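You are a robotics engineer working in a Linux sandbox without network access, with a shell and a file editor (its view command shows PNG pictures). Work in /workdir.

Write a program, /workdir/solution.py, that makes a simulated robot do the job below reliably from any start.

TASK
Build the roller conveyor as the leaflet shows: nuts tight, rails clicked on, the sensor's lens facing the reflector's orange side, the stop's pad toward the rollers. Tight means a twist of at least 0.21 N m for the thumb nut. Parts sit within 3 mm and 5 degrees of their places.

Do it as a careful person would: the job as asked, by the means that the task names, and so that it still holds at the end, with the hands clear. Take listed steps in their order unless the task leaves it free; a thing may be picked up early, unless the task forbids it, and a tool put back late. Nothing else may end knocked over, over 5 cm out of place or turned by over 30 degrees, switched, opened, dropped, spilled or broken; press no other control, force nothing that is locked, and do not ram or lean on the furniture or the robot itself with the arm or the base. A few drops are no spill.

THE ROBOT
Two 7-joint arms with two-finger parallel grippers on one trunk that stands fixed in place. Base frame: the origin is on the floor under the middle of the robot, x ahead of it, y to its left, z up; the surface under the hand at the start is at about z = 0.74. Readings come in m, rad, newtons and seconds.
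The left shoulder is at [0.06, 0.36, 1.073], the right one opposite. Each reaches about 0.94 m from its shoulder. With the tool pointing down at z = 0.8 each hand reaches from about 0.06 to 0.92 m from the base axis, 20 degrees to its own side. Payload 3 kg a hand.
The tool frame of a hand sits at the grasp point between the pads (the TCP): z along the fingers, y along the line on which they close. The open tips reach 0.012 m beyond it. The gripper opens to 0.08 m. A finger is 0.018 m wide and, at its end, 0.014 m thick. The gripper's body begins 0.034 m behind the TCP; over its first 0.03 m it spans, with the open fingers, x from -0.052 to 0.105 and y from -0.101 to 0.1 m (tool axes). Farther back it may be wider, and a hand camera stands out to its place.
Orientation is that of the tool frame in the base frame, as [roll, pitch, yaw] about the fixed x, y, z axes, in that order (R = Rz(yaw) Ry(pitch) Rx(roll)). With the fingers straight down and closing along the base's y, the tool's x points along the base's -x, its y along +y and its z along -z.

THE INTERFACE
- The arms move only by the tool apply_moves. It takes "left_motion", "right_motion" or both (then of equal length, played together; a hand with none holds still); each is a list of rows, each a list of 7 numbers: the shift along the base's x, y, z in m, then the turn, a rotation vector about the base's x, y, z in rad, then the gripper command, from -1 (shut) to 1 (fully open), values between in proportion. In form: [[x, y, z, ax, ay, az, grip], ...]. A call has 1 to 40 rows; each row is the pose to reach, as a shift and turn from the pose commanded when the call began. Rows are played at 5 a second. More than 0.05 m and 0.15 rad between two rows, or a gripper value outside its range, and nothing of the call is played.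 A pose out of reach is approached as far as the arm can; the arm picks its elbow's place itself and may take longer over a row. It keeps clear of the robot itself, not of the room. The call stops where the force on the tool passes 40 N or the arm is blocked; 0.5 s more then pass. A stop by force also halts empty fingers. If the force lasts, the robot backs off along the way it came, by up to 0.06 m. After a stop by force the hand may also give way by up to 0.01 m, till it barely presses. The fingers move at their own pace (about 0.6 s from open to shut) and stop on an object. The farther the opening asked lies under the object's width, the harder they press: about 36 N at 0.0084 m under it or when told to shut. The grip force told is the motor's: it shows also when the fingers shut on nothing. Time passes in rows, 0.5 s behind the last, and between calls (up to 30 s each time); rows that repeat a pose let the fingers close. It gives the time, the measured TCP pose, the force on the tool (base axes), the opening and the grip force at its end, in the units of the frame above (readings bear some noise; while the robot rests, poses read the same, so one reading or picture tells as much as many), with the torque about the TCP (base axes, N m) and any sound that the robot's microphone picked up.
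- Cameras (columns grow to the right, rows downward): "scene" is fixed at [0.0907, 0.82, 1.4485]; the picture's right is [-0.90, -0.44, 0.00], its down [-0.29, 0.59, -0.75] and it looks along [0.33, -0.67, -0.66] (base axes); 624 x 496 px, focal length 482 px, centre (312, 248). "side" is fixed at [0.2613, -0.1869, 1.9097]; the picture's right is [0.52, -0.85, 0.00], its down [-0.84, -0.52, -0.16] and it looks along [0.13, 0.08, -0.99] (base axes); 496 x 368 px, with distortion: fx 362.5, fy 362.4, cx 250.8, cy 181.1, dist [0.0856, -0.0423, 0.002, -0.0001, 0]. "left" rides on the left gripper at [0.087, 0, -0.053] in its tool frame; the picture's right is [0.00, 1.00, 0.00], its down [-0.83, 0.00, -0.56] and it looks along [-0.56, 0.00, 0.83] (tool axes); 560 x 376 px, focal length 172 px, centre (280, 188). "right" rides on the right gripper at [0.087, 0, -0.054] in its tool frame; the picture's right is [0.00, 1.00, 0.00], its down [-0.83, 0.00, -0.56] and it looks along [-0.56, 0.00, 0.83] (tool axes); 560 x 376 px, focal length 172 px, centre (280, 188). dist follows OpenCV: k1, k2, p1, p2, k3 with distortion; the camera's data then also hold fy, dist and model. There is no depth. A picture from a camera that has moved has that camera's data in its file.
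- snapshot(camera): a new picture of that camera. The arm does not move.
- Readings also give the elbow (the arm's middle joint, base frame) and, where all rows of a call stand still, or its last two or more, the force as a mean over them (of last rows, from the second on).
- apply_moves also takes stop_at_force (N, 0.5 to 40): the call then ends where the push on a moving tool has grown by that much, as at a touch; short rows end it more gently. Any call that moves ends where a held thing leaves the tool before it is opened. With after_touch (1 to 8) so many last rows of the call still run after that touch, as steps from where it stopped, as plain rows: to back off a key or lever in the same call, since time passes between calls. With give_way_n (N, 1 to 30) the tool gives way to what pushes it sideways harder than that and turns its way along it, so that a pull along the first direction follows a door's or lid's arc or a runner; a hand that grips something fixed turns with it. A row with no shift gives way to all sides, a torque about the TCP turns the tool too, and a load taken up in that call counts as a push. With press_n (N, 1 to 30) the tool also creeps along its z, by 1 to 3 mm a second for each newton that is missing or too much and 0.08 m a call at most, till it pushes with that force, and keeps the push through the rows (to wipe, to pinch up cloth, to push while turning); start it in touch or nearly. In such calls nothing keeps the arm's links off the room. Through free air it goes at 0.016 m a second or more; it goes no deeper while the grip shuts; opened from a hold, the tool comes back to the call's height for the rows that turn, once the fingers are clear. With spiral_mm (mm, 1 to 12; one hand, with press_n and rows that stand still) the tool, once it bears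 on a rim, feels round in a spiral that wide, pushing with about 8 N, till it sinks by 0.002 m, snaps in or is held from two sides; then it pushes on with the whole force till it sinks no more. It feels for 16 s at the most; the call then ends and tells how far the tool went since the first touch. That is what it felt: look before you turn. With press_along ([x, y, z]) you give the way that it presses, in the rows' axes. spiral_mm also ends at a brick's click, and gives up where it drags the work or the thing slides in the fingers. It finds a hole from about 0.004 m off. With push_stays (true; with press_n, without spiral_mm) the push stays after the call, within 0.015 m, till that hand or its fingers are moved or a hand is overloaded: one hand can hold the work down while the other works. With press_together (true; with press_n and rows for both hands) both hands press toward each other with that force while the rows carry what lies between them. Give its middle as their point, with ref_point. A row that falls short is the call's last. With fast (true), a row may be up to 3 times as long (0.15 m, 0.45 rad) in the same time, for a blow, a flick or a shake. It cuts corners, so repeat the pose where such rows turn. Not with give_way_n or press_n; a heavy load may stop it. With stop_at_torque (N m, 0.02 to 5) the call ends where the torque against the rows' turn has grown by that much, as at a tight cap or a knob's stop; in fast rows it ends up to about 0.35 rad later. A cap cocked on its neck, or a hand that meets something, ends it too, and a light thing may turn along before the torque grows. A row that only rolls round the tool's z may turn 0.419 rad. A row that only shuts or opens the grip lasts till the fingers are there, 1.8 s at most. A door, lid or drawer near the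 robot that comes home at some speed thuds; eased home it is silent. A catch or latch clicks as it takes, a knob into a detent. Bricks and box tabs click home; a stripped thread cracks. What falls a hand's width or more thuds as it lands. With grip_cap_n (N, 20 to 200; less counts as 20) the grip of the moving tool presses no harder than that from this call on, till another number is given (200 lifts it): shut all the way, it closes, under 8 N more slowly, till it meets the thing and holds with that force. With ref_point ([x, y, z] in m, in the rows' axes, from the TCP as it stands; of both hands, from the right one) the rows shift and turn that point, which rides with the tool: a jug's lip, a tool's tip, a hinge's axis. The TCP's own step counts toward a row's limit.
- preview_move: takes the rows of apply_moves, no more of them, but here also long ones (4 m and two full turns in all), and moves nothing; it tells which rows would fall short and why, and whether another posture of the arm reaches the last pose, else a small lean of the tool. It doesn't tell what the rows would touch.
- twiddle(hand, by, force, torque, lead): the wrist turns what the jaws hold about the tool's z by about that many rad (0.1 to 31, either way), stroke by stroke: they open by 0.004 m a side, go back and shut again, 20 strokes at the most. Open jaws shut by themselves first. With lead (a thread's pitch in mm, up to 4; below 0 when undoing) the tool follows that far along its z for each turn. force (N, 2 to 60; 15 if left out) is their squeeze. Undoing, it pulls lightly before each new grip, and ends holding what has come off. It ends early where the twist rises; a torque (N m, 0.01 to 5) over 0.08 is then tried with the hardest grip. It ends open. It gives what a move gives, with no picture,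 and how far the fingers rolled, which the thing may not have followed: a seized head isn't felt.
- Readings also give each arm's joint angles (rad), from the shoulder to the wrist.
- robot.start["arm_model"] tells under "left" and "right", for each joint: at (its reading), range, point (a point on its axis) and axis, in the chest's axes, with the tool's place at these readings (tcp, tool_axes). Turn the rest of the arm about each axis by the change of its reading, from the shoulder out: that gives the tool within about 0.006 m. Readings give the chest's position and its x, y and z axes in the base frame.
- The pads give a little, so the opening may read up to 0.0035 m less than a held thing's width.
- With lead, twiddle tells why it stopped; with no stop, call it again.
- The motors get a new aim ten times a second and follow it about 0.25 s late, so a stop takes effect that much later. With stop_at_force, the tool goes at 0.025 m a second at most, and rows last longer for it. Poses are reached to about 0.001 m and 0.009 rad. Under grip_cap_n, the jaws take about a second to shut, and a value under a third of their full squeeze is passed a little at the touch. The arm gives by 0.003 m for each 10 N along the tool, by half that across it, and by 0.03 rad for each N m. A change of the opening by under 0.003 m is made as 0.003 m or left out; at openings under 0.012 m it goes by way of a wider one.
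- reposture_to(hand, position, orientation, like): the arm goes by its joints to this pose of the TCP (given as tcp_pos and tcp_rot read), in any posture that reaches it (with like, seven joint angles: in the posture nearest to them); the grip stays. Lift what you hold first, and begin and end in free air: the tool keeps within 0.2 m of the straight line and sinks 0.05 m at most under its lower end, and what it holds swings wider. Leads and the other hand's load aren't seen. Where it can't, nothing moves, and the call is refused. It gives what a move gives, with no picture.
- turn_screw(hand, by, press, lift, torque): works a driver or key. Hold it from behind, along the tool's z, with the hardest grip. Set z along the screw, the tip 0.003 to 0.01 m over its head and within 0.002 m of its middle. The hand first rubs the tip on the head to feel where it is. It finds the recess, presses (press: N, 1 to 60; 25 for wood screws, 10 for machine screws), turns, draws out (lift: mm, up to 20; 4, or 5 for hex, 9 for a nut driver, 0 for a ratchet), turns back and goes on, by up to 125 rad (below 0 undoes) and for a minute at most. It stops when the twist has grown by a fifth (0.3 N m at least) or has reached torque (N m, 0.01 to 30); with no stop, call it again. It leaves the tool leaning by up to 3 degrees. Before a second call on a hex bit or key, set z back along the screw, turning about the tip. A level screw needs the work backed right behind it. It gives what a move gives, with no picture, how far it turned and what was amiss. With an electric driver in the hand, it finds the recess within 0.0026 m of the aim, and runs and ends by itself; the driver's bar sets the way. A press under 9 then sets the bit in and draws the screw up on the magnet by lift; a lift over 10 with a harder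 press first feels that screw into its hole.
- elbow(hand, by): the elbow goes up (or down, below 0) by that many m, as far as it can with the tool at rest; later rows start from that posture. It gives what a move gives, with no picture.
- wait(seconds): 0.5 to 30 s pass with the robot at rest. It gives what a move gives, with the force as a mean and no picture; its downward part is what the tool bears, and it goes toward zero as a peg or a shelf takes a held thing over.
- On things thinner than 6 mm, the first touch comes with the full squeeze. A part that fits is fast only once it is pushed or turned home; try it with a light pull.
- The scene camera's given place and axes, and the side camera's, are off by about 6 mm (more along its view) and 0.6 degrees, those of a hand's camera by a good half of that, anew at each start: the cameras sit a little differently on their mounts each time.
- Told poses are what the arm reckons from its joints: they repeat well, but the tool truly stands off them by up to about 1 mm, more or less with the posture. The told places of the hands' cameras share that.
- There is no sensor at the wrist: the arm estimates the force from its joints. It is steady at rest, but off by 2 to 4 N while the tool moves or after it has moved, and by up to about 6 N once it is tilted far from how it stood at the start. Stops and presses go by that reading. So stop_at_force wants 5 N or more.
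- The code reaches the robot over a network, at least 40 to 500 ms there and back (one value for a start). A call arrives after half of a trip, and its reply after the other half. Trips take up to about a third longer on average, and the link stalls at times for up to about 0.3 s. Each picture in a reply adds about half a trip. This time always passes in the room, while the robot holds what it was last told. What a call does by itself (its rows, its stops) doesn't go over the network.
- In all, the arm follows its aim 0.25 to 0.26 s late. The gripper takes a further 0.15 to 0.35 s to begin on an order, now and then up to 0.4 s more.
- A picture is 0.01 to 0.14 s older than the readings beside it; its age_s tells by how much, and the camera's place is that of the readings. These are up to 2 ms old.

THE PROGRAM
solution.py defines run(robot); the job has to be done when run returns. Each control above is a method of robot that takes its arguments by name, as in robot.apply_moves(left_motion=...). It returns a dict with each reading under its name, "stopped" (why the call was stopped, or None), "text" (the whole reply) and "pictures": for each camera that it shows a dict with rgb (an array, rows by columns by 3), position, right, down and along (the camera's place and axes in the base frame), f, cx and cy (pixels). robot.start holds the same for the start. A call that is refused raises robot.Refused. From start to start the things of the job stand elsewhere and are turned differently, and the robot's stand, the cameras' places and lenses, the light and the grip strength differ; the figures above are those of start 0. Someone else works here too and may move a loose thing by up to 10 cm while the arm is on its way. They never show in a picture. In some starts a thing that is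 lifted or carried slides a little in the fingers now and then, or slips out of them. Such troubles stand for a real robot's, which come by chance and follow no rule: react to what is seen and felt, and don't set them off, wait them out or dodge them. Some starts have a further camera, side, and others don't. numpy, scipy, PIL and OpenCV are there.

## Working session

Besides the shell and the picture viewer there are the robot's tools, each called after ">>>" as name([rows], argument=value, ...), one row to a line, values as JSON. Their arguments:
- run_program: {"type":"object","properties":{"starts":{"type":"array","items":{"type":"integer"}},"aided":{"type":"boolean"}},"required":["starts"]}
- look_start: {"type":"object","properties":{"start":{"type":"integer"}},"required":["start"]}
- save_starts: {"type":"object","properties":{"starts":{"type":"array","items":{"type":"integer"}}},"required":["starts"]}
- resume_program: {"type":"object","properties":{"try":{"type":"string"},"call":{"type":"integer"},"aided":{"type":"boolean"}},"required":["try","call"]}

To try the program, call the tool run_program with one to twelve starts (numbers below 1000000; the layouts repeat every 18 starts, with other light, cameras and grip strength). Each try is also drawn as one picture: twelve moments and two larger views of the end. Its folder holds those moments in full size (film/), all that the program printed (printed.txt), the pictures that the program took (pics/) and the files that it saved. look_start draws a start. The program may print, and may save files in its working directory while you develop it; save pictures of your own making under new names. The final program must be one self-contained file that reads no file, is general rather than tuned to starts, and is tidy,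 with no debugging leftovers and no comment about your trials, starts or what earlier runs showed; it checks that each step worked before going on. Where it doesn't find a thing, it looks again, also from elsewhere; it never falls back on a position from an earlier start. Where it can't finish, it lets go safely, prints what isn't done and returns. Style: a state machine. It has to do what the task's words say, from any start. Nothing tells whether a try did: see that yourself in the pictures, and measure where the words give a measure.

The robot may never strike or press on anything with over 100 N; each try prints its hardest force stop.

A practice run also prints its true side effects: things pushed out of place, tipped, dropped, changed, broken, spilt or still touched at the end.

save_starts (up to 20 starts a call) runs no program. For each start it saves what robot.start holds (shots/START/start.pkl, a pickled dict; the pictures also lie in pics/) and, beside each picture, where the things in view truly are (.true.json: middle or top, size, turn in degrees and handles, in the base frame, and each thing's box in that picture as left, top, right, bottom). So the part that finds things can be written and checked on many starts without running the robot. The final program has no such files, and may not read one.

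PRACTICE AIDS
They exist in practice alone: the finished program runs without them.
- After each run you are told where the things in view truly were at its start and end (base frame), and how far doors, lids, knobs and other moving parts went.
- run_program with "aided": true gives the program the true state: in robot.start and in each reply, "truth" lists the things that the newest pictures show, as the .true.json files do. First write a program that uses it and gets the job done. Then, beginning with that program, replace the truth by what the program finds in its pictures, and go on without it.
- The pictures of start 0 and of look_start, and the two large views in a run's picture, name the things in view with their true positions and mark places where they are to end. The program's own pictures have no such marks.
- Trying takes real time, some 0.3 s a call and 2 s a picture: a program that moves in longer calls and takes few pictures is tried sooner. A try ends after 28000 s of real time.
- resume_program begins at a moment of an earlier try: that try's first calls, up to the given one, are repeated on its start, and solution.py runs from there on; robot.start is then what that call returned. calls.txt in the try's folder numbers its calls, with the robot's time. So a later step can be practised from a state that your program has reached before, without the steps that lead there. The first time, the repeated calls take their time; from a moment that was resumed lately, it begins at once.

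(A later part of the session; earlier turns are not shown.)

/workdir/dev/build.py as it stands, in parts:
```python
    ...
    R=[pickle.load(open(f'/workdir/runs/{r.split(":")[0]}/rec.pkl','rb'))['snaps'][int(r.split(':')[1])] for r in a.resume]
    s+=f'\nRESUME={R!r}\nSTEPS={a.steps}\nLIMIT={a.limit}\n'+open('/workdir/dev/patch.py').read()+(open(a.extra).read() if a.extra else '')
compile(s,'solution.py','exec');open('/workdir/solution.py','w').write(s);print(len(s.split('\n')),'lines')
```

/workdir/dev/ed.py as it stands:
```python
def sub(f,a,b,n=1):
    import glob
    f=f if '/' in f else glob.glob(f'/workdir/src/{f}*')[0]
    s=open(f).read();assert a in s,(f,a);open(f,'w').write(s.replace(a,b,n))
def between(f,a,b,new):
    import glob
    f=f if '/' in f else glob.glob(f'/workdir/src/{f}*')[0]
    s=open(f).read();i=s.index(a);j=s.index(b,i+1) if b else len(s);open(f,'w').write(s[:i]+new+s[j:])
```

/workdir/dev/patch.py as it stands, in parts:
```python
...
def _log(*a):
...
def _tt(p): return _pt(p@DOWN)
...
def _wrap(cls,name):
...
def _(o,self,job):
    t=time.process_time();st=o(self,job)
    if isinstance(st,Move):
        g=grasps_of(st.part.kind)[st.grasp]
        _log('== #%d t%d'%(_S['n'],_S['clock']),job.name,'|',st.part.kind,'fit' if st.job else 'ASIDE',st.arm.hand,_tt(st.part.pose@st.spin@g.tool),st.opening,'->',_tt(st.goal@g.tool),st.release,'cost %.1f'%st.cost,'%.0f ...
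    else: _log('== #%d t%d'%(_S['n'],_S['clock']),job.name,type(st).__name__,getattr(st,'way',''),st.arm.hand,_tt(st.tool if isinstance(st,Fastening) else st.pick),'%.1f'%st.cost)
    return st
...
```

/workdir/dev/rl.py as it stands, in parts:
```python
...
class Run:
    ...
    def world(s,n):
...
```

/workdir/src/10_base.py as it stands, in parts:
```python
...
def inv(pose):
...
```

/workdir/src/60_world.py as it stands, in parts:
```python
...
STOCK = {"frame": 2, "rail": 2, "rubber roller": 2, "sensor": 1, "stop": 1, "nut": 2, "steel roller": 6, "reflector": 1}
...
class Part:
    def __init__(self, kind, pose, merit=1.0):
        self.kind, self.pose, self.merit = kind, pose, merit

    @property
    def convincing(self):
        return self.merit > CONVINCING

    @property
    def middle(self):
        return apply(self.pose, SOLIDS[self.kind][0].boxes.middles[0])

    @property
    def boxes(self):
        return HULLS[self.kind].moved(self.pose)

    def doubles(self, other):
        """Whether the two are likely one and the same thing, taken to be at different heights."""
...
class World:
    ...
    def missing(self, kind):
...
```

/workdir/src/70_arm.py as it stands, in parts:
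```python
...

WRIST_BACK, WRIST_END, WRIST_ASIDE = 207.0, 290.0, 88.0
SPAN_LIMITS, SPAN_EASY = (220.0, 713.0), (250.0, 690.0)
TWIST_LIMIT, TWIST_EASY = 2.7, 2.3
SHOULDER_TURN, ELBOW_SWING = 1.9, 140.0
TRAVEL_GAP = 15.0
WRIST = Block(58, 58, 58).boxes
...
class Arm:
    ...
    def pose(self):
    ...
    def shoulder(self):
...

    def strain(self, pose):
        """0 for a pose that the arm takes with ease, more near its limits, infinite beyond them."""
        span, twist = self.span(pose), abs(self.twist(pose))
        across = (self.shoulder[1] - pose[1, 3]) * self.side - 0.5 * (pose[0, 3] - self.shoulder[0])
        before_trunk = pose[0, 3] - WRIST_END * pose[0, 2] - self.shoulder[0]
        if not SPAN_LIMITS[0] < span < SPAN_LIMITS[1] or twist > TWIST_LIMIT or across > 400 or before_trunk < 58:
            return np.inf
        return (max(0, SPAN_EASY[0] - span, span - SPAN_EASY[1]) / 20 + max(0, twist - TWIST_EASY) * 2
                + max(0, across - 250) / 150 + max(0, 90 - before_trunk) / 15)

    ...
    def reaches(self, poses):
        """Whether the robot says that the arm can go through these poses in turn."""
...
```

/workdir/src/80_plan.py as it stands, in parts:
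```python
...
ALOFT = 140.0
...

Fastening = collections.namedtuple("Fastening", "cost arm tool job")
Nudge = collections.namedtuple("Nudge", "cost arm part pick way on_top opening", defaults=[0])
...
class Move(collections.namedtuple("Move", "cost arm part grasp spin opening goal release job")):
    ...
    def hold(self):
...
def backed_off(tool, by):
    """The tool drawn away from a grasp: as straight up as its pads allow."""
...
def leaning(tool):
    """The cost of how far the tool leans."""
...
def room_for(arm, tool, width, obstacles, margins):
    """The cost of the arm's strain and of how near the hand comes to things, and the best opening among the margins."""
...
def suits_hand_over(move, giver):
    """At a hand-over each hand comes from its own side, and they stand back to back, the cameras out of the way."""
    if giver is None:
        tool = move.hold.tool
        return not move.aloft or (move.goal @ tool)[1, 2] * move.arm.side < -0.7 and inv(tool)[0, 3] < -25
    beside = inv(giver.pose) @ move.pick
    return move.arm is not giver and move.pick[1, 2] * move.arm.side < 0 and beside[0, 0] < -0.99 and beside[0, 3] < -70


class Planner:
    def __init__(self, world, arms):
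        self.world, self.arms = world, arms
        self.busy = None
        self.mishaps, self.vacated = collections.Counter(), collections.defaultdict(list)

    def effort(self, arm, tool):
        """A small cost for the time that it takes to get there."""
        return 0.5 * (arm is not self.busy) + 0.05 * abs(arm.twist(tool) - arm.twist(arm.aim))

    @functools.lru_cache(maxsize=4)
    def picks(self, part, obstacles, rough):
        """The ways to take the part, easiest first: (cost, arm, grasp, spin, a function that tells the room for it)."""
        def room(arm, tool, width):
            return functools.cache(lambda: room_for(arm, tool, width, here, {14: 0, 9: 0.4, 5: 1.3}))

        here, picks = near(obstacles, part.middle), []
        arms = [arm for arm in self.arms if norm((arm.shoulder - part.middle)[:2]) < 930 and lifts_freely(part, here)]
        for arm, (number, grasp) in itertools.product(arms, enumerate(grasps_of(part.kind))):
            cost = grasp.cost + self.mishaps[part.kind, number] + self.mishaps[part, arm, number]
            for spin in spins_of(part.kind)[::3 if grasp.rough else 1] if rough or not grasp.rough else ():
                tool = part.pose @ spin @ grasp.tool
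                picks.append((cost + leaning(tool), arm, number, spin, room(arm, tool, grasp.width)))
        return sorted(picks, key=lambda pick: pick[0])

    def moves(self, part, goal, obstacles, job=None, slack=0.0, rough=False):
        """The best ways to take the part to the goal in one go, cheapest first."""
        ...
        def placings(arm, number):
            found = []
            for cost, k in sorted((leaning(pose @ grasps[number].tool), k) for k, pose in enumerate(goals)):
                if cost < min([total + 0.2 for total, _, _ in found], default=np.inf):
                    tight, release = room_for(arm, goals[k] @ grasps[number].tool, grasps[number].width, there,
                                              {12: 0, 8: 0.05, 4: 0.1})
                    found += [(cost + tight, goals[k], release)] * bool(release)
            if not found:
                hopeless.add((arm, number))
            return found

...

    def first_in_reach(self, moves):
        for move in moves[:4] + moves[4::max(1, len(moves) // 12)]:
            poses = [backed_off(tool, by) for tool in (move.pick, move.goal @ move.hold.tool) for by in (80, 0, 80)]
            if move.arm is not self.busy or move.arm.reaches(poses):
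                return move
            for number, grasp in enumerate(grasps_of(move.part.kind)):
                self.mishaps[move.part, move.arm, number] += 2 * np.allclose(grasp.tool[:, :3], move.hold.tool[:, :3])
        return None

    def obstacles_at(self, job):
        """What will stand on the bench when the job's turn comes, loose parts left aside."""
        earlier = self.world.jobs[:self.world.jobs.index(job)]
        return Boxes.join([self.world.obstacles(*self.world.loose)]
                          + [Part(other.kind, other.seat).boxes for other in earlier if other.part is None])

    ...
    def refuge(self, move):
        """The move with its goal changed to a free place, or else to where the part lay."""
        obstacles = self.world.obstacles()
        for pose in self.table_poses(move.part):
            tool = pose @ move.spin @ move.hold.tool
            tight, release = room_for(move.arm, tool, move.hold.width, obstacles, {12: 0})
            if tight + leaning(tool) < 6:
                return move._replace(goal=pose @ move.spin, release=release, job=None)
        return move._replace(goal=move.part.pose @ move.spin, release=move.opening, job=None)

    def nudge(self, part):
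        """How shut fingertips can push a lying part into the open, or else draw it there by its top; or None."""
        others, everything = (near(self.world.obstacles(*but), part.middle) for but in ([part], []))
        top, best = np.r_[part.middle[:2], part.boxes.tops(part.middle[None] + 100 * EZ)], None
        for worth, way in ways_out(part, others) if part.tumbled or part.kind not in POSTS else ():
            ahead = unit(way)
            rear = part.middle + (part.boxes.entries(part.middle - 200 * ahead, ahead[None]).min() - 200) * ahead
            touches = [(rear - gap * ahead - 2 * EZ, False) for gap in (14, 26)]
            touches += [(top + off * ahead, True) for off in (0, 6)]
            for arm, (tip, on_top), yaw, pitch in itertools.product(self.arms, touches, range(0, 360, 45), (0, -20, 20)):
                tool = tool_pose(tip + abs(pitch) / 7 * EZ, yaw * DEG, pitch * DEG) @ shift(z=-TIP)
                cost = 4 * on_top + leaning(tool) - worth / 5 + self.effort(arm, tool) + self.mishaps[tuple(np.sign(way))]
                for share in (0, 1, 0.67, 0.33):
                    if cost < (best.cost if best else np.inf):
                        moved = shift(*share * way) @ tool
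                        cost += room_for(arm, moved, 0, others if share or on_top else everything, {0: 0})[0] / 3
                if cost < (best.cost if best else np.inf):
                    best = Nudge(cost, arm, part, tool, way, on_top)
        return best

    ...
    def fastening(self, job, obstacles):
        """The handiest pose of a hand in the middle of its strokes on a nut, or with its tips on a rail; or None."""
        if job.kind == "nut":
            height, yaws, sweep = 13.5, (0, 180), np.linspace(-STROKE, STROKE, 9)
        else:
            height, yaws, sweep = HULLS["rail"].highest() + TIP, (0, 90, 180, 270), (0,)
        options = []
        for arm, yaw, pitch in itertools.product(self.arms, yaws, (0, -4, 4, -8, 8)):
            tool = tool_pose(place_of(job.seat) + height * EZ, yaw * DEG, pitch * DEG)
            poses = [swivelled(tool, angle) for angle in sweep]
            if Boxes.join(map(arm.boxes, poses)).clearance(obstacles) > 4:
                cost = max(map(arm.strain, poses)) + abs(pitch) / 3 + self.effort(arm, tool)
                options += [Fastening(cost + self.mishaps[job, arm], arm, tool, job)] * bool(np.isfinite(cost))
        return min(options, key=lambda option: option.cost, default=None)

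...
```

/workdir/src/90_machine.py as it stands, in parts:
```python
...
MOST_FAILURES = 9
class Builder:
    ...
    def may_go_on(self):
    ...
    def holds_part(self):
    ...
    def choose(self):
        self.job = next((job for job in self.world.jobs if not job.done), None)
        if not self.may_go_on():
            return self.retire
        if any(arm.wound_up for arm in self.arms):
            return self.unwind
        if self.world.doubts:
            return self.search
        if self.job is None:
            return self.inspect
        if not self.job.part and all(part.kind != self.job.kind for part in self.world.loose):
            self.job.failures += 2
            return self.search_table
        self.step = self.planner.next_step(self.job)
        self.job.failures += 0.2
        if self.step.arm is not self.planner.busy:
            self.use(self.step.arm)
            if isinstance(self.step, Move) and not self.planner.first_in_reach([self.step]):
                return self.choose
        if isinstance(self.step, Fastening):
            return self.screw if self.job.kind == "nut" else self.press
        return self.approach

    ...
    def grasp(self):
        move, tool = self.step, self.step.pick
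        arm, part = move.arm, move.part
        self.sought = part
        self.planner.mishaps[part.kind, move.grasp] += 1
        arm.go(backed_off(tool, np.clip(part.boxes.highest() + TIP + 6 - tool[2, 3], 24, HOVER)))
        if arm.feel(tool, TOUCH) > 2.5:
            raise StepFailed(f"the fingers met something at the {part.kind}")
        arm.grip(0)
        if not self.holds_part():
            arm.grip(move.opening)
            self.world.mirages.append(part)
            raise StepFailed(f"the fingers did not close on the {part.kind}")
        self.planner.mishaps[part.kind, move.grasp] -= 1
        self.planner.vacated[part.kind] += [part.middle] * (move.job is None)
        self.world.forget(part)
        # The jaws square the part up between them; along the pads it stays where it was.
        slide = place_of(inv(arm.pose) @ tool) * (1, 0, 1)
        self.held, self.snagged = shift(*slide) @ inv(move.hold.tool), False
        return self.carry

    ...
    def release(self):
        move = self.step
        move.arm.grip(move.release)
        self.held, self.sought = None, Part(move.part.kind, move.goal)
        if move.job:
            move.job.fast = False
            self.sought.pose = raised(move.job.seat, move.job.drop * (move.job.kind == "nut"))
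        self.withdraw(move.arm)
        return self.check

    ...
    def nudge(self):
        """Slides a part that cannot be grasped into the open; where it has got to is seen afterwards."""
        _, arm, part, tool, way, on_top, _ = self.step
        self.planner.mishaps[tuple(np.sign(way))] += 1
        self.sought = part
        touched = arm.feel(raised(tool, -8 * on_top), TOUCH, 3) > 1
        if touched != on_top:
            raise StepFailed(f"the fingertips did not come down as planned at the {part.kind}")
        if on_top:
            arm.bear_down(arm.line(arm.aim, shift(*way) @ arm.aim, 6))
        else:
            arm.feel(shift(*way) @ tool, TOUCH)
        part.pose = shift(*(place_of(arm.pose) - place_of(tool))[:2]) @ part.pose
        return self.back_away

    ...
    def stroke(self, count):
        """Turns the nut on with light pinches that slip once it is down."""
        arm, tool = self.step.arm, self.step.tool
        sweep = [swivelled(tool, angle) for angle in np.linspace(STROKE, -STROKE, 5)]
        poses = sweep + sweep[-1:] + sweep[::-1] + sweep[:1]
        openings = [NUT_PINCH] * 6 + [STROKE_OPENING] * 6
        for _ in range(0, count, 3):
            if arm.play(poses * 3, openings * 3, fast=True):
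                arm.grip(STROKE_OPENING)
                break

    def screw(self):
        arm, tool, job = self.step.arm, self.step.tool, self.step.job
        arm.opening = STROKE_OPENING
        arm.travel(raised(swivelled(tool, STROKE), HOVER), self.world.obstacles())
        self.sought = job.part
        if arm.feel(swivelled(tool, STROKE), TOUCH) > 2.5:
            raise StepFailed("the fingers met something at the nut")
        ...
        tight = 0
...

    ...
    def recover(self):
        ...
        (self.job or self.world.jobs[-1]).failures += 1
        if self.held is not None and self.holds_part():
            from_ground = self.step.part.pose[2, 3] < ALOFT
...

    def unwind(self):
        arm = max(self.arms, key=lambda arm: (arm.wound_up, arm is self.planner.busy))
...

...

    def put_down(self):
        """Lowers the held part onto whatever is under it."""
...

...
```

```bash
cd /workdir/dev; cat > e.py <<'EOF'
from ed import *
sub('70','''TWIST_LIMIT, TWIST_EASY = 2.7, 2.3
''','''TWIST_LIMIT, TWIST_EASY = 2.7, 2.3
BEND_LIMIT, BEND_EASY = -0.6, -0.15
''')
sub('70','''WRIST_BACK, WRIST_END''','''UPPER_ARM, FOREARM, FOREARM_KINK = 326.6, 392.8, 0.21
WRIST_BACK, WRIST_END''')
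between('70','    def strain(self','    def boxes(self','''    def bend(self, pose):
        """How far the hand is bent down from the line of the forearm; to bend far up, the wrist would have to flip."""
        behind = pose[:3, 3] - WRIST_BACK * pose[:3, 2] - self.shoulder
        out = math.hypot(behind[0], behind[1])
        lean = math.atan2(behind[:2] @ pose[:2, 2], -pose[2, 2] * out)
        out, up = out - WRIST_ASIDE * math.cos(lean), behind[2] - WRIST_ASIDE * math.sin(lean)
        cosine = (FOREARM ** 2 + out ** 2 + up ** 2 - UPPER_ARM ** 2) / (2 * FOREARM * math.hypot(out, up))
        return math.atan2(out, -up) - math.acos(min(cosine, 1)) - FOREARM_KINK - lean

    def strain(self, pose):
        """0 for a pose that the arm takes with ease, more near its limits, infinite beyond them."""
        span, twist, bend = self.span(pose), abs(self.twist(pose)), self.bend(pose)
        across = (self.shoulder[1] - pose[1, 3]) * self.side - 0.5 * (pose[0, 3] - self.shoulder[0])
        before_trunk = pose[0, 3] - WRIST_END * pose[0, 2] - self.shoulder[0]
        jointed = SPAN_LIMITS[0] < span < SPAN_LIMITS[1] and twist < TWIST_LIMIT and bend > BEND_LIMIT
        if not jointed or across > 400 or before_trunk < 58:
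            return np.inf
        return (max(0, SPAN_EASY[0] - span, span - SPAN_EASY[1]) / 20 + max(0, twist - TWIST_EASY) * 2
                + max(0, BEND_EASY - bend) * 7 + max(0, across - 250) / 150 + max(0, 90 - before_trunk) / 15)

''')
sub('80','"cost arm tool job"','"cost arm pick job"')
between('80','        self.mishaps, self.vacated','    @functools.lru_cache','''        self.setbacks, self.nudges, self.vacated = [], collections.Counter(), collections.defaultdict(list)

    def wariness(self, arm, tool):
        """The cost of a pose that is much like some in which this arm has had a setback."""
        alike = [other is arm and (abs(pose - tool) < (0.3, 0.3, 0.3, 28)).all() for other, pose in self.setbacks]
        return 2 * sum(alike) ** 3

    def effort(self, arm, tool):
        """The cost of going there: for the time that it takes, and for setbacks."""
        return 0.5 * (arm is not self.busy) + 0.05 * abs(arm.twist(tool) - arm.twist(arm.aim)) + self.wariness(arm, tool)

''')
sub('80','''            cost = grasp.cost + self.mishaps[part.kind, number] + self.mishaps[part, arm, number]
''','')
sub('80','picks.append((cost + leaning(tool)','picks.append((grasp.cost + leaning(tool)')
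sub('80','''                    tight, release = room_for(arm, goals[k] @ grasps[number].tool, grasps[number].width, there,
                                              {12: 0, 8: 0.05, 4: 0.1})
                    found += [(cost + tight, goals[k], release)] * bool(release)
''','''                    put = goals[k] @ grasps[number].tool
                    tight, release = room_for(arm, put, grasps[number].width, there, {12: 0, 8: 0.05, 4: 0.1})
                    found += [(cost + tight + self.wariness(arm, put), goals[k], release)] * bool(release)
''')
between('80','    def first_in_reach(','    def obstacles_at(','''    def first_in_reach(self, moves):
        refused = []
        for move in moves[:4] + moves[4::max(1, len(moves) // 12)]:
            poses = [backed_off(tool, by) for tool in (move.pick, move.put) for by in (80, 0, 80)]
            if move.arm is not self.busy or move.arm.reaches(poses):
                return move
            refused.append((move.arm, move.pick))
        self.setbacks += refused[:1]
        return None

''')
sub('80','''    @property
    def snug(self):''','''    @property
    def put(self):
        return self.goal @ self.hold.tool

    @property
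    def snug(self):''')
sub('80','''        tool = move.hold.tool
        return not move.aloft or (move.goal @ tool)[1, 2] * move.arm.side < -0.7 and inv(tool)[0, 3] < -25''','''        return not move.aloft or move.put[1, 2] * move.arm.side < -0.7 and inv(move.hold.tool)[0, 3] < -25''')
sub('80','self.mishaps[tuple(np.sign(way))]','self.nudges[tuple(np.sign(way))]')
sub('80','Fastening(cost + self.mishaps[job, arm], arm, tool, job)','Fastening(cost, arm, tool, job)')
sub('80','''or else to where the part lay."""''','''or else to where the part lay; or None."""''')
sub('80','''        return move._replace(goal=move.part.pose @ move.spin, release=move.opening, job=None)
''','''        back = move._replace(goal=move.part.pose @ move.spin, release=move.opening, job=None)
        return back if back.goal[2, 3] < ALOFT else None
''')
sub('90','''        self.job = next((job for job in self.world.jobs if not job.done), None)
''','''        self.job, self.step = next((job for job in self.world.jobs if not job.done), None), None
''')
sub('90','''        self.planner.mishaps[part.kind, move.grasp] += 1
''','')
sub('90','''        self.planner.mishaps[part.kind, move.grasp] -= 1
''','')
sub('90','self.planner.mishaps[tuple(np.sign(way))]','self.planner.nudges[tuple(np.sign(way))]')
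sub('90','arm, tool = self.step.arm, self.step.tool','_, arm, tool, _ = self.step')
sub('90','arm, tool, job = self.step.arm, self.step.tool, self.step.job','_, arm, tool, job = self.step',2)
between('90','        if self.held is not None and self.holds_part():','    def unwind(self):','''        if self.held is None:
            self.planner.setbacks += [(self.step.arm, self.step.pick)] if self.step else []
        elif self.holds_part():
            self.planner.setbacks.append((self.step.arm, self.step.put))
            return self.put_back if self.step.job or self.step.aloft else self.put_down
        else:
            self.sought = Part(self.step.part.kind, self.step.arm.pose @ self.held)
        self.step = self.held = None
        return self.back_away if self.sought and self.may_go_on() else self.choose

''')
between('90','        move = self.step\n        self.planner.mishaps','    def put_down(self):','''        job, refuge = self.step.job, self.planner.refuge(self.step)
        self.world.doubts += [Part(job.kind, job.seat)] if job else []
        self.step = refuge or self.step
        return self.carry if refuge else self.put_down

''')
sub('/workdir/dev/patch.py','_tt(st.tool if isinstance(st,Fastening) else st.pick)','_tt(st.pick)')
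sub('/workdir/dev/t9.py','st.tool','st.pick')
EOF
python3 e.py; grep -n "mishaps" ../src/*.py *.py | head; cat t28.py; cat gym.py; cat /tmp/g2.py
```

```text
../src/90_machine.py:358:    # ------------------------------------------------------------ the end, and mishaps
e.py:30:between('80','        self.mishaps, self.vacated','    @functools.lru_cache','''        self.setbacks, self.nudges, self.vacated = [], collections.Counter(), collections.defaultdict(list)
e.py:42:sub('80','''            cost = grasp.cost + self.mishaps[part.kind, number] + self.mishaps[part, arm, number]
e.py:72:sub('80','self.mishaps[tuple(np.sign(way))]','self.nudges[tuple(np.sign(way))]')
e.py:73:sub('80','Fastening(cost + self.mishaps[job, arm], arm, tool, job)','Fastening(cost, arm, tool, job)')
e.py:82:sub('90','''        self.planner.mishaps[part.kind, move.grasp] += 1
e.py:84:sub('90','''        self.planner.mishaps[part.kind, move.grasp] -= 1
e.py:86:sub('90','self.planner.mishaps[tuple(np.sign(way))]','self.planner.nudges[tuple(np.sign(way))]')
e.py:100:between('90','        move = self.step\n        self.planner.mishaps','    def put_down(self):','''        job, refuge = self.step.job, self.planner.refuge(self.step)
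# Monte Carlo on the planner: one random drop of a given kind in a half-built world.  usage: t28.py kind seed0 seed1 [-v]
from t9 import *
def stable(kind,pose,ground):
    # crude: supported under both sides of its middle
    P=Part(kind,pose)
    for ax in (EX,EY,-EX,-EY):
        q=nudged(shift(*P.middle),np.r_[0,0,-.4,.05*ax])@shift(*-P.middle)@pose
        if Part(kind,q).boxes.clearance(ground)>0: return False
    return True
def drop(kind,w,a,b,rng,inside):
    ground=Boxes.join([w.known(),TABLE_SLAB])
    for _ in range(3000):
        xy=a+(b-a)*rng.uniform(.0,1)+rng.normal(0,25,3)
        if '@' in K: xy=np.r_[rng.choice([-1,1])*rng.uniform(55,150),rng.uniform(-190,190),0]
        if '%' in K: xy=np.r_[rng.uniform(-230,200),rng.uniform(-360,250),0]
        if inside: xy=np.r_[rng.uniform(-40,40),rng.uniform(-140,140),0]
        att={'rail':TUMBLES['rail'][1:],'nut':[turn(t*DEG*EY) for t in(0,180,53,90)],'frame':[np.eye(4)]+[turn(-np.pi/2*EX)]*3}.get(kind,POST_ATTITUDES[2:] if kind in POSTS else [np.eye(4)])
        pose=flat(*xy[:2],0,rng.uniform(0,6.3))@att[rng.integers(len(att))]
        pose=raised(pose,(4 if inside else 70)-Part(kind,pose).boxes.lowest())
        if Part(kind,pose).boxes.clearance(ground)<0: continue
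        while (c:=Part(kind,pose).boxes.clearance(ground))>.15: pose=raised(pose,-c)
        if '%' in K and Part(kind,pose).body.clearance(ground[ground.middles[:,2]+ground.spans[:,2]>Part(kind,pose).boxes.lowest()+8])>4: continue
        if stable(kind,pose,ground): return Part(kind,pose)
V='-v' in sys.argv;K=sys.argv[1]
for seed in range(int(sys.argv[2]),int(sys.argv[3])):
    rng=np.random.default_rng(seed);s=seed%18;w=loadworld(s);w.doubts=[];arms=mkarms(s);P=Planner(w,arms);t0=time.time()
    J=[j for j in w.jobs if K.rstrip('!@%') in j.kind or 'post' in K and j.kind in POSTS];job=J[rng.integers(len(J))]
    for j in w.jobs[:w.jobs.index(job)]:
        p=min((p for p in w.loose if p.kind==j.kind),key=lambda p:norm(p.middle));w.forget(p);w.add(Part(j.kind,j.seat));j.fast=True
    for p in w.loose:
        if p.boxes.clearance(CONVEYOR)<4: w.forget(p);w.add(Part(p.kind,P.table_poses(p)[0]))
    p=next(p for p in w.loose if p.kind==job.kind);w.forget(p);d=drop(job.kind,w,p.middle,place_of(job.seat),rng,'!' in K);w.add(d)
    out=[job.name,np.int32(d.middle),'h%d t%d:'%(heading_of(d.pose)/DEG,tilt_of(d.pose)/DEG)];fails=0
    for it in range(16):
        job2=next((j for j in w.jobs if not j.done),None)
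        if job2 is None or w.jobs.index(job2)>w.jobs.index(job) and d not in w.parts: break
        if job2.part: job2.fast=True;continue
        try: st=P.next_step(job2)
        except StepFailed as e:
            out.append('F');fails+=1
            if fails>3: out.append('DEAD');break
            continue
        if isinstance(st,Nudge): out.append(('DRAG%s' if st.on_top else 'PUSH%s')%np.int32(st.way[:2]));st.part.pose=shift(*st.way)@st.part.pose;continue
        while st:
            P.busy=st.arm;w.daring=0
            if V: print(job2.name,'|',st.part.kind,'fit' if st.job else 'ASIDE',st.arm.hand,tooltxt(st.pick),st.opening,'->',tooltxt(st.goal@st.hold.tool),'cost %.1f'%st.cost)
            out.append('%s%s%s%.0f'%(st.arm.hand[0].upper(),'' if st.job else '^' if st.aloft else '*',st.part.kind[:3],st.cost))
            w.forget(st.part);P.vacated[st.part.kind]+=[st.part.middle]*(st.job is None);a=st.arm;a.told_aim=a.bench@raised(st.goal@st.hold.tool,30)
            if not st.aloft: w.add(Part(st.part.kind,st.job.seat if st.job else st.goal));break
            a.readings[a.hand+'_tcp_pos']=place_of(a.told_aim)/1000;a.readings[a.hand+'_tcp_rot']=Rotation.from_matrix(a.told_aim[:3,:3]).as_euler('xyz')
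            st=P.take_over(Part(st.part.kind,raised(st.goal,30)),a,job2)
            if not st: out.append('NOTAKE')
    else: out.append('LOOP')
    print(seed,'%.0fs'%(time.time()-t0),*out,flush=True)

# ---- gym: drops parts on purpose to exercise the recovery
_G={'dropped':collections.Counter(),'now':False,'rng':np.random.default_rng()}
_PL=[(500,-30),(600,-30),(600,20),(700,70),(650,-30),(650,70),(550,120),(500,120),(600,170),(600,120),(550,170),(700,-30),(600,70),(500,20),(650,-30),(650,120),(550,120),(500,70)]
@_wrap(Builder,'take_stock')
def _(o,self):
    r=o(self);s=int(np.argmin(norm(np.array(_PL)-self.arms[0].bench[:2,3])))
    kinds,_G['drop']=GYM.get(s,GYM[None])
    self.world.jobs=[j for j in self.world.jobs if j.kind in kinds];_log('GYM',s,kinds)
    return r
@_wrap(Builder,'screw')
def _(o,self): self.job.fast=True;return self.choose
@_wrap(Builder,'carry')
def _(o,self):
    j=self.step.job
    if j and j.kind in _G['drop'] and _G['dropped'][j]<1:
        _G['dropped'][j]+=1;self.use(self.step.arm);_G['now']=True
    return o(self)
@_wrap(Arm,'follow')
def _(o,self,poses):
    if not _G['now']: return o(self,poses)
    _G['now']=False;k=int(_G['rng'].integers(len(poses)//3,len(poses)-2))
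    self.play(poses[:k+3],[0]*k+[min(80,self.width+22)]*3);self.opening=0;self.grip(0)
    raise StepFailed('GYM drop')

@_wrap(Builder,'take_stock')
def _(o,self):
    global LIMIT
    r=o(self)
    if norm(self.arms[0].bench[:2,3]-(600,20))<10:
        self.world.jobs=[j for j in self.world.jobs if j.kind in('frame','rail')];LIMIT=2400
        for p in self.world.parts:
            if p.kind=='rail': p.pose=p.pose@turn(np.pi*EX)
    return r
```

```bash
cd /workdir/dev; (timeout 570 python3 t9.py 0 7 13 17 > /tmp/a.txt 2>&1 & timeout 570 python3 t28.py post 0 30 > /tmp/b.txt 2>&1; wait); cat /tmp/a.txt /tmp/b.txt | sed 's/\*ASIDE//g'
```

```text
0 39s L*ste1.0 R*ste1.0 R*ste0.5 Lfra0.6 Lfra0.2 Lnut0.1 LS0.0 Lnut0.2 LS1.4 Rrub2.6 Rrub2.8 Rste0.2 Rste0.6 Rste0.6 Rste1.1 Rste1.5 Lste1.3 Rrai0.8 Rrai1.7 Rref0.9 L*sen1.5 Lsen9.9 L*sto11.9 Lsto9.1
7 54s R*rub2.2 L*ste0.9 L*ste2.6 Lfra0.1 Lfra0.7 Rnut0.6 RS0.1 Lnut3.3 LS1.5 Lrub0.5 Rrub0.8 Lste0.7 Lste0.5 Rste1.2 Rste2.1 Rste4.1 Rste3.9 Rrai0.4 Rrai0.7 Lref1.5 Lsen1.7 Lsto0.2
13 31s L*ste1.5 R*ste1.8 Lfra0.6 Lfra0.8 Lnut0.1 LS0.0 Lnut0.0 L*sto0.1 LS0.2 Lrub1.6 Rrub3.7 Rste0.3 Rste0.6 Rste0.6 Rste1.6 Lste1.7 Rste3.3 Rrai0.3 Rrai0.6 Rref6.9 Lsen4.6 Lsto0.7
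17 62s R*ste1.7 L*ste0.9 R*ste1.3 Lfra0.6 Lfra0.1 Lnut0.1 LS0.0 Lnut0.0 LS0.0 Rrub1.4 Rrub2.8 Rste0.7 Rste0.8 Rste0.7 Rste1.1 Lste1.6 Rste4.4 Rrai0.6 R*rai4.1 R*rai6.2 Rrai2.7 Rref2.0 Lsen5.3 Rsto0.6
0 2s stop [-57 -48  71] h86 t90: R*sto9 Rsto0
1 1s sensor [-115  158   12] h-90 t90: Lsen11
2 0s stop [-174 -300   19] h-7 t90: Rsto8
3 1s stop [ 32 -70  90] h-98 t90: L*sto1 L*sto7 Rsto1
4 1s stop [ -26 -179   26] h79 t90: R*sto2 Rsto8
5 1s stop [-119  -89   26] h-172 t90: L*sto3 Lsto7
6 1s sensor [-256 -113    0] h-124 t90: R*sen7 Lsen2
7 0s stop [-162  -63   34] h-160 t90: Rsto9
8 1s stop [ -79 -145   29] h-128 t90: R*sto10 Rsto0
9 1s sensor [-92 -17  33] h-119 t90: L*sen2 L*sen8 Lsen1
10 0s stop [ -50 -249   38] h-51 t90: Lsto7
11 2s reflector [-257  -14   -5] h133 t90: R*ref8 Lref1
12 0s sensor [-41  70  75] h-135 t90: Rsen11
13 0s stop [  51 -169   26] h-108 t90: Rsto8
14 0s reflector [ 7 42 61] h179 t90: Lref8
15 1s stop [ -35 -138   71] h169 t90: L*sto8 Lsto0
16 0s sensor [-144   25    6] h-26 t90: Lsen9
17 1s stop [-255 -158   13] h49 t90: R*sto1 Rsto7
18 0s stop [-211   11   13] h108 t90: Rsto14
19 0s sensor [-181  107    0] h-113 t90: Rsen11
20 0s stop [ -36 -149   90] h115 t90: Lsto8
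21 1s reflector [-106   90   19] h-18 t90: L*ref3 Lref6
22 1s stop [-108 -135   29] h86 t90: L*sto2 Lsto7
23 0s reflector [30 17 70] h64 t90: Rref10
24 4s sensor [-75   9  34] h13 t90: F L*sen6 Lsen10
25 1s sensor [-174   81    5] h69 t90: L*sen10 Lsen1
26 0s stop [-157 -121   34] h-72 t90: Lsto9
27 6s reflector [ -83 -176    6] h-97 t90: F R*ref7 R*ref10 Lref1
28 0s sensor [-102  174   11] h28 t90: Lsen11
29 1s stop [-164 -261   19] h-48 t90: R*sto9 Rsto0
```

```bash
cd /workdir/dev; cat >> gym.py <<'EOF'
@_wrap(Builder,'choose')
def _(o,self):
    w=self.world
    for j in list(w.jobs):
        if j.failures>=(MOST_FAILURES-1 if not w.missing(j.kind) else 5):
            _log('PRINT GYM SKIP',j.name);w.jobs.remove(j);STOCK[j.kind]-=w.missing(j.kind);w.daring=0
    return o(self)
EOF
(echo "GYM={None:(tuple(STOCK),('rail','nut',*POSTS)),0:(tuple(STOCK),('rail','reflector')),2:(tuple(STOCK),('frame','rail',*POSTS)),4:(tuple(STOCK),('frame','rail',*POSTS))}"; cat gym.py) > /tmp/g3.py; cd ..; python3 dev/build.py --extra /tmp/g3.py --limit 3600
```

```text
2560 lines
```

>>> run_program(starts=[54,55,56,57,58,61], aided=true)

```text
start 54: the program ran to its end; ended at 1231 s after 649 calls; force stops 0; side effects: none; picture: runs/029_start54/film.png
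truly, at the start (base frame, m): side frame middle [0.475, 0.225, 0.766], turned 175.0 degrees; side frame middle [0.413, 0.431, 0.766], turned 132.0 degrees; steel roller middle [0.428, -0.189, 0.763], turned -6.0 degrees; steel roller middle [0.425, -0.323, 0.756], turned -77.0 degrees; steel roller middle [0.463, -0.002, 0.763], turned 73.0 degrees; steel roller middle [0.375, -0.498, 0.75], turned -97.0 degrees; rubber roller middle [0.307, -0.215, 0.75], turned 100.0 degrees; steel roller middle [0.522, -0.117, 0.763], turned 32.0 degrees; rubber roller middle [0.555, -0.246, 0.75], turned 96.0 degrees; steel roller middle [0.773, -0.24, 0.75], turned -150.0 degrees; light sensor middle [0.311, -0.063, 0.763], turned -66.0 degrees; reflector middle [0.64, -0.185, 0.782], turned 151.0 degrees; end stop middle [0.335, 0.005, 0.775], turned -92.0 degrees; thumb nut middle [0.294, 0.114, 0.749], turned -12.0 degrees; guide rail middle [0.497, -0.399, 0.749], turned 3.0 degrees; thumb nut middle [0.312, 0.051, 0.749], turned -107.0 degrees
truly, at the end (base frame, m): side frame middle [0.428, -0.03, 0.779], turned -90.0 degrees; side frame middle [0.573, -0.03, 0.779], turned 90.0 degrees; steel roller middle [0.501, 0.023, 0.788], turned -90.0 degrees; steel roller middle [0.501, -0.082, 0.788], turned -90.0 degrees; steel roller middle [0.501, -0.012, 0.788], turned 90.0 degrees; steel roller middle [0.5, 0.093, 0.788], turned -90.0 degrees; rubber roller middle [0.5, -0.048, 0.788], turned 90.0 degrees; steel roller middle [0.501, -0.152, 0.788], turned -90.0 degrees; rubber roller middle [0.5, -0.117, 0.788], turned 90.0 degrees; steel roller middle [0.5, 0.058, 0.788], turned -90.0 degrees; light sensor middle [0.442, 0.142, 0.795], turned -90.0 degrees;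 reflector middle [0.667, 0.0, 0.747], turned 77.0 degrees; end stop middle [0.5, -0.199, 0.788], turned -90.0 degrees; thumb nut middle [0.589, -0.03, 0.771], turned 17.0 degrees; guide rail middle [0.545, -0.03, 0.807], turned 90.0 degrees; thumb nut middle [0.411, -0.03, 0.771], turned -61.0 degrees
calls 649 pics 202 sim 1230.8 real 1998 cpu 287 6 fails #649 The conveyor is built.

start 55: the program ran to its end; ended at 1367 s after 676 calls; force stops 0; side effects: none; picture: runs/029_start55/film.png
truly, at the start (base frame, m): side frame middle [0.64, 0.246, 0.766], turned -172.0 degrees; side frame middle [0.608, 0.38, 0.766], turned 4.0 degrees; steel roller middle [0.394, -0.309, 0.756], turned -63.0 degrees; steel roller middle [0.534, 0.007, 0.763], turned -17.0 degrees; steel roller middle [0.595, -0.547, 0.75], turned -162.0 degrees; steel roller middle [0.629, -0.041, 0.763], turned 121.0 degrees; rubber roller middle [0.543, -0.156, 0.763], turned 25.0 degrees; steel roller middle [0.77, -0.049, 0.75], turned -1.0 degrees; rubber roller middle [0.655, -0.179, 0.763], turned -150.0 degrees; steel roller middle [0.458, -0.19, 0.75], turned -25.0 degrees; light sensor middle [0.467, -0.1, 0.782], turned -135.0 degrees; reflector middle [0.723, -0.179, 0.782], turned -3.0 degrees; end stop middle [0.524, -0.319, 0.781], turned 161.0 degrees; thumb nut middle [0.406, 0.05, 0.749], turned -82.0 degrees; guide rail middle [0.656, -0.41, 0.749], turned -8.0 degrees; thumb nut middle [0.44, 0.149, 0.749], turned -97.0 degrees
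truly, at the end (base frame, m): side frame middle [0.673, -0.029, 0.779], turned 90.0 degrees; side frame middle [0.528, -0.03, 0.779], turned -90.0 degrees; steel roller middle [0.599, 0.023, 0.788], turned -90.0 degrees; steel roller middle [0.599, -0.012, 0.788], turned 91.0 degrees; steel roller middle [0.601, 0.093, 0.788], turned -90.0 degrees; steel roller middle [0.6, -0.082, 0.788], turned 90.0 degrees; rubber roller middle [0.599, -0.047, 0.788], turned -90.0 degrees; steel roller middle [0.6, 0.058, 0.788], turned -90.0 degrees; rubber roller middle [0.6, -0.117, 0.788], turned 90.0 degrees; steel roller middle [0.601, -0.152, 0.788], turned -89.0 degrees; light sensor middle [0.543, 0.142, 0.795], turned -90.0 degrees; reflector middle [0.66, 0.142, 0.795], turned -90.0 degrees; end stop middle [0.6, -0.199, 0.788], turned -90.0 degrees; thumb nut middle [0.531, -0.024, 0.77], turned 114.0 degrees; guide rail middle [0.555, -0.03, 0.807], turned 90.0 degrees; thumb nut middle [0.689, -0.03, 0.771], turned -98.0 degrees
calls 676 pics 192 sim 1366.4 real 2201 cpu 275 10 fails #676 The conveyor is built.

start 56: the program ran to its end; ended at 1188 s after 558 calls; force stops 2, the hardest at 40 N; side effects: none; picture: runs/029_start56/film.png
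truly, at the start (base frame, m): side frame middle [0.588, 0.278, 0.766], turned 172.0 degrees; side frame middle [0.582, 0.418, 0.766], turned -17.0 degrees; steel roller middle [0.452, -0.263, 0.756], turned 60.0 degrees; steel roller middle [0.412, 0.068, 0.75], turned 91.0 degrees; steel roller middle [0.619, -0.496, 0.75], turned -171.0 degrees; steel roller middle [0.54, -0.065, 0.763], turned -169.0 degrees; rubber roller middle [0.507, -0.163, 0.763], turned -106.0 degrees; steel roller middle [0.793, -0.249, 0.75], turned 36.0 degrees; rubber roller middle [0.778, -0.153, 0.75], turned -32.0 degrees; steel roller middle [0.633, 0.043, 0.763], turned -148.0 degrees; light sensor middle [0.427, -0.088, 0.788], turned 140.0 degrees; reflector middle [0.371, -0.098, 0.782], turned 100.0 degrees; end stop middle [0.377, -0.172, 0.775], turned 134.0 degrees; thumb nut middle [0.37, 0.295, 0.749], turned -32.0 degrees; guide rail middle [0.569, -0.371, 0.749], turned 0.0 degrees; thumb nut middle [0.424, 0.094, 0.749], turned 49.0 degrees
truly, at the end (base frame, m): side frame middle [0.673, 0.02, 0.779], turned 90.0 degrees; side frame middle [0.528, 0.021, 0.779], turned -90.0 degrees; steel roller middle [0.6, 0.073, 0.788], turned 90.0 degrees; steel roller middle [0.6, -0.102, 0.788], turned 89.0 degrees; steel roller middle [0.601, 0.143, 0.788], turned -91.0 degrees; steel roller middle [0.6, 0.038, 0.788], turned 90.0 degrees; rubber roller middle [0.601, -0.067, 0.788], turned -91.0 degrees; steel roller middle [0.6, 0.108, 0.788], turned 89.0 degrees; rubber roller middle [0.6, 0.003, 0.788], turned -91.0 degrees; steel roller middle [0.601, -0.032, 0.788], turned 89.0 degrees; light sensor middle [0.543, 0.192, 0.795], turned -90.0 degrees; reflector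 middle [0.66, 0.192, 0.795], turned -93.0 degrees; end stop middle [0.6, -0.149, 0.788], turned -90.0 degrees; thumb nut middle [0.511, 0.02, 0.771], turned -62.0 degrees; guide rail middle [0.645, 0.02, 0.807], turned 90.0 degrees; thumb nut middle [0.689, 0.02, 0.771], turned 138.0 degrees
calls 558 pics 163 sim 1188.3 real 2019 cpu 328 9 fails #558 The conveyor is built.

start 57: the program ran to its end; ended at 1593 s after 855 calls; force stops 0; side effects: none; picture: runs/029_start57/film.png
truly, at the start (base frame, m): side frame middle [0.702, 0.332, 0.766], turned -176.0 degrees; side frame middle [0.702, 0.483, 0.766], turned -154.0 degrees; steel roller middle [0.563, -0.122, 0.758], turned 92.0 degrees; steel roller middle [0.746, 0.026, 0.763], turned -149.0 degrees; steel roller middle [0.675, -0.218, 0.756], turned 133.0 degrees; steel roller middle [0.492, -0.343, 0.75], turned -172.0 degrees; rubber roller middle [0.622, -0.072, 0.763], turned -6.0 degrees; steel roller middle [0.731, 0.115, 0.763], turned 92.0 degrees; rubber roller middle [0.528, -0.464, 0.75], turned -164.0 degrees; steel roller middle [0.858, -0.088, 0.752], turned -110.0 degrees; light sensor middle [0.493, 0.124, 0.782], turned 109.0 degrees; reflector middle [0.48, 0.001, 0.782], turned -71.0 degrees; end stop middle [0.566, 0.224, 0.775], turned 38.0 degrees; thumb nut middle [0.554, 0.126, 0.749], turned -179.0 degrees; guide rail middle [0.66, -0.315, 0.749], turned 0.0 degrees; thumb nut middle [0.492, 0.178, 0.749], turned 30.0 degrees
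truly, at the end (base frame, m): side frame middle [0.773, 0.071, 0.779], turned 90.0 degrees; side frame middle [0.628, 0.07, 0.779], turned -90.0 degrees; steel roller middle [0.701, 0.193, 0.788], turned 90.0 degrees; steel roller middle [0.701, 0.158, 0.788], turned 90.0 degrees; steel roller middle [0.701, 0.018, 0.788], turned 90.0 degrees; steel roller middle [0.701, 0.088, 0.788], turned 90.0 degrees; rubber roller middle [0.701, 0.053, 0.788], turned -90.0 degrees; steel roller middle [0.701, 0.123, 0.788], turned -90.0 degrees; rubber roller middle [0.701, -0.017, 0.788], turned -90.0 degrees; steel roller middle [0.701, -0.052, 0.788], turned -90.0 degrees; light sensor middle [0.642, 0.242, 0.795], turned -90.0 degrees; reflector middle [0.76, 0.242, 0.795], turned -90.0 degrees; end stop middle [0.7, -0.099, 0.788], turned -90.0 degrees; thumb nut middle [0.789, 0.07, 0.771], turned 43.0 degrees; guide rail middle [0.656, 0.07, 0.807], turned -90.0 degrees; thumb nut middle [0.611, 0.07, 0.771], turned 18.0 degrees
calls 855 pics 268 sim 1592.7 real 2850 cpu 509 15 fails #855 The conveyor is built.

start 58: the program ran to its end; ended at 1309 s after 742 calls; force stops 0; side effects: none; picture: runs/029_start58/film.png
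truly, at the start (base frame, m): side frame middle [0.61, 0.243, 0.766], turned -180.0 degrees; side frame middle [0.627, 0.371, 0.766], turned 161.0 degrees; steel roller middle [0.425, -0.196, 0.75], turned -179.0 degrees; steel roller middle [0.719, -0.19, 0.763], turned -115.0 degrees; steel roller middle [0.666, -0.071, 0.763], turned -175.0 degrees; steel roller middle [0.566, -0.441, 0.75], turned -90.0 degrees; rubber roller middle [0.51, -0.318, 0.76], turned 0.0 degrees; steel roller middle [0.698, -0.487, 0.75], turned -85.0 degrees; rubber roller middle [0.669, 0.054, 0.763], turned 113.0 degrees; steel roller middle [0.748, -0.093, 0.763], turned 52.0 degrees; light sensor middle [0.689, 0.181, 0.782], turned 171.0 degrees; reflector middle [0.527, 0.15, 0.782], turned -81.0 degrees; end stop middle [0.487, -0.13, 0.781], turned -117.0 degrees; thumb nut middle [0.512, 0.086, 0.749], turned 109.0 degrees; guide rail middle [0.604, -0.423, 0.749], turned -1.0 degrees; thumb nut middle [0.504, -0.232, 0.749], turned 164.0 degrees
truly, at the end (base frame, m): side frame middle [0.578, -0.029, 0.779], turned -90.0 degrees; side frame middle [0.723, -0.029, 0.779], turned 90.0 degrees; steel roller middle [0.651, 0.058, 0.788], turned -90.0 degrees; steel roller middle [0.651, 0.023, 0.788], turned 90.0 degrees; steel roller middle [0.651, -0.082, 0.788], turned -90.0 degrees; steel roller middle [0.651, -0.152, 0.788], turned -90.0 degrees; rubber roller middle [0.651, -0.047, 0.788], turned 90.0 degrees; steel roller middle [0.651, -0.012, 0.788], turned -90.0 degrees; rubber roller middle [0.651, -0.117, 0.788], turned 90.0 degrees; steel roller middle [0.651, 0.093, 0.788], turned 90.0 degrees; light sensor middle [0.593, 0.143, 0.795], turned -90.0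 degrees; reflector middle [0.71, 0.143, 0.795], turned -90.0 degrees; end stop middle [0.65, -0.199, 0.788], turned -90.0 degrees; thumb nut middle [0.561, -0.03, 0.771], turned 125.0 degrees; guide rail middle [0.695, -0.029, 0.807], turned 90.0 degrees; thumb nut middle [0.739, -0.03, 0.771], turned 105.0 degrees
calls 742 pics 229 sim 1308.6 real 2204 cpu 382 13 fails #742 The conveyor is built.

start 61: the program ran to its end; ended at 1644 s after 764 calls; force stops 0; side effects: none; picture: runs/029_start61/film.png
truly, at the start (base frame, m): side frame middle [0.495, 0.381, 0.766], turned -171.0 degrees; side frame middle [0.538, 0.579, 0.766], turned -168.0 degrees; steel roller middle [0.516, 0.035, 0.763], turned 92.0 degrees; steel roller middle [0.475, -0.094, 0.75], turned -87.0 degrees; steel roller middle [0.28, -0.255, 0.75], turned 169.0 degrees; steel roller middle [0.665, -0.196, 0.75], turned -1.0 degrees; rubber roller middle [0.505, -0.009, 0.763], turned -85.0 degrees; steel roller middle [0.482, -0.396, 0.75], turned 36.0 degrees; rubber roller middle [0.52, -0.168, 0.76], turned 0.0 degrees; steel roller middle [0.599, 0.171, 0.763], turned -116.0 degrees; light sensor middle [0.314, 0.197, 0.782], turned 41.0 degrees; reflector middle [0.372, -0.071, 0.782], turned -94.0 degrees; end stop middle [0.319, 0.019, 0.781], turned -27.0 degrees; thumb nut middle [0.28, -0.083, 0.749], turned -78.0 degrees; guide rail middle [0.469, -0.273, 0.749], turned 179.0 degrees; thumb nut middle [0.302, 0.305, 0.749], turned -55.0 degrees
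truly, at the end (base frame, m): side frame middle [0.428, 0.121, 0.779], turned -90.0 degrees; side frame middle [0.573, 0.12, 0.779], turned 90.0 degrees; steel roller middle [0.5, 0.173, 0.788], turned 90.0 degrees; steel roller middle [0.5, 0.068, 0.788], turned -90.0 degrees; steel roller middle [0.501, -0.002, 0.788], turned 90.0 degrees; steel roller middle [0.5, 0.138, 0.788], turned 90.0 degrees; rubber roller middle [0.5, 0.033, 0.788], turned -90.0 degrees; steel roller middle [0.5, 0.208, 0.788], turned 90.0 degrees; rubber roller middle [0.5, 0.103, 0.788], turned 90.0 degrees; steel roller middle [0.5, 0.243, 0.788], turned -90.0 degrees; light sensor middle [0.443, 0.292, 0.795], turned -90.0 degrees; reflector middle [0.56, 0.284, 0.779], turned 90.0 degrees; end stop middle [0.5, -0.049, 0.788], turned -90.0 degrees; thumb nut middle [0.411, 0.12, 0.771], turned -24.0 degrees; guide rail middle [0.456, 0.121, 0.807], turned -90.0 degrees; thumb nut middle [0.589, 0.12, 0.771], turned -69.0 degrees
calls 764 pics 253 sim 1644.3 real 2877 cpu 682 8 fails #764 The conveyor is built.
```

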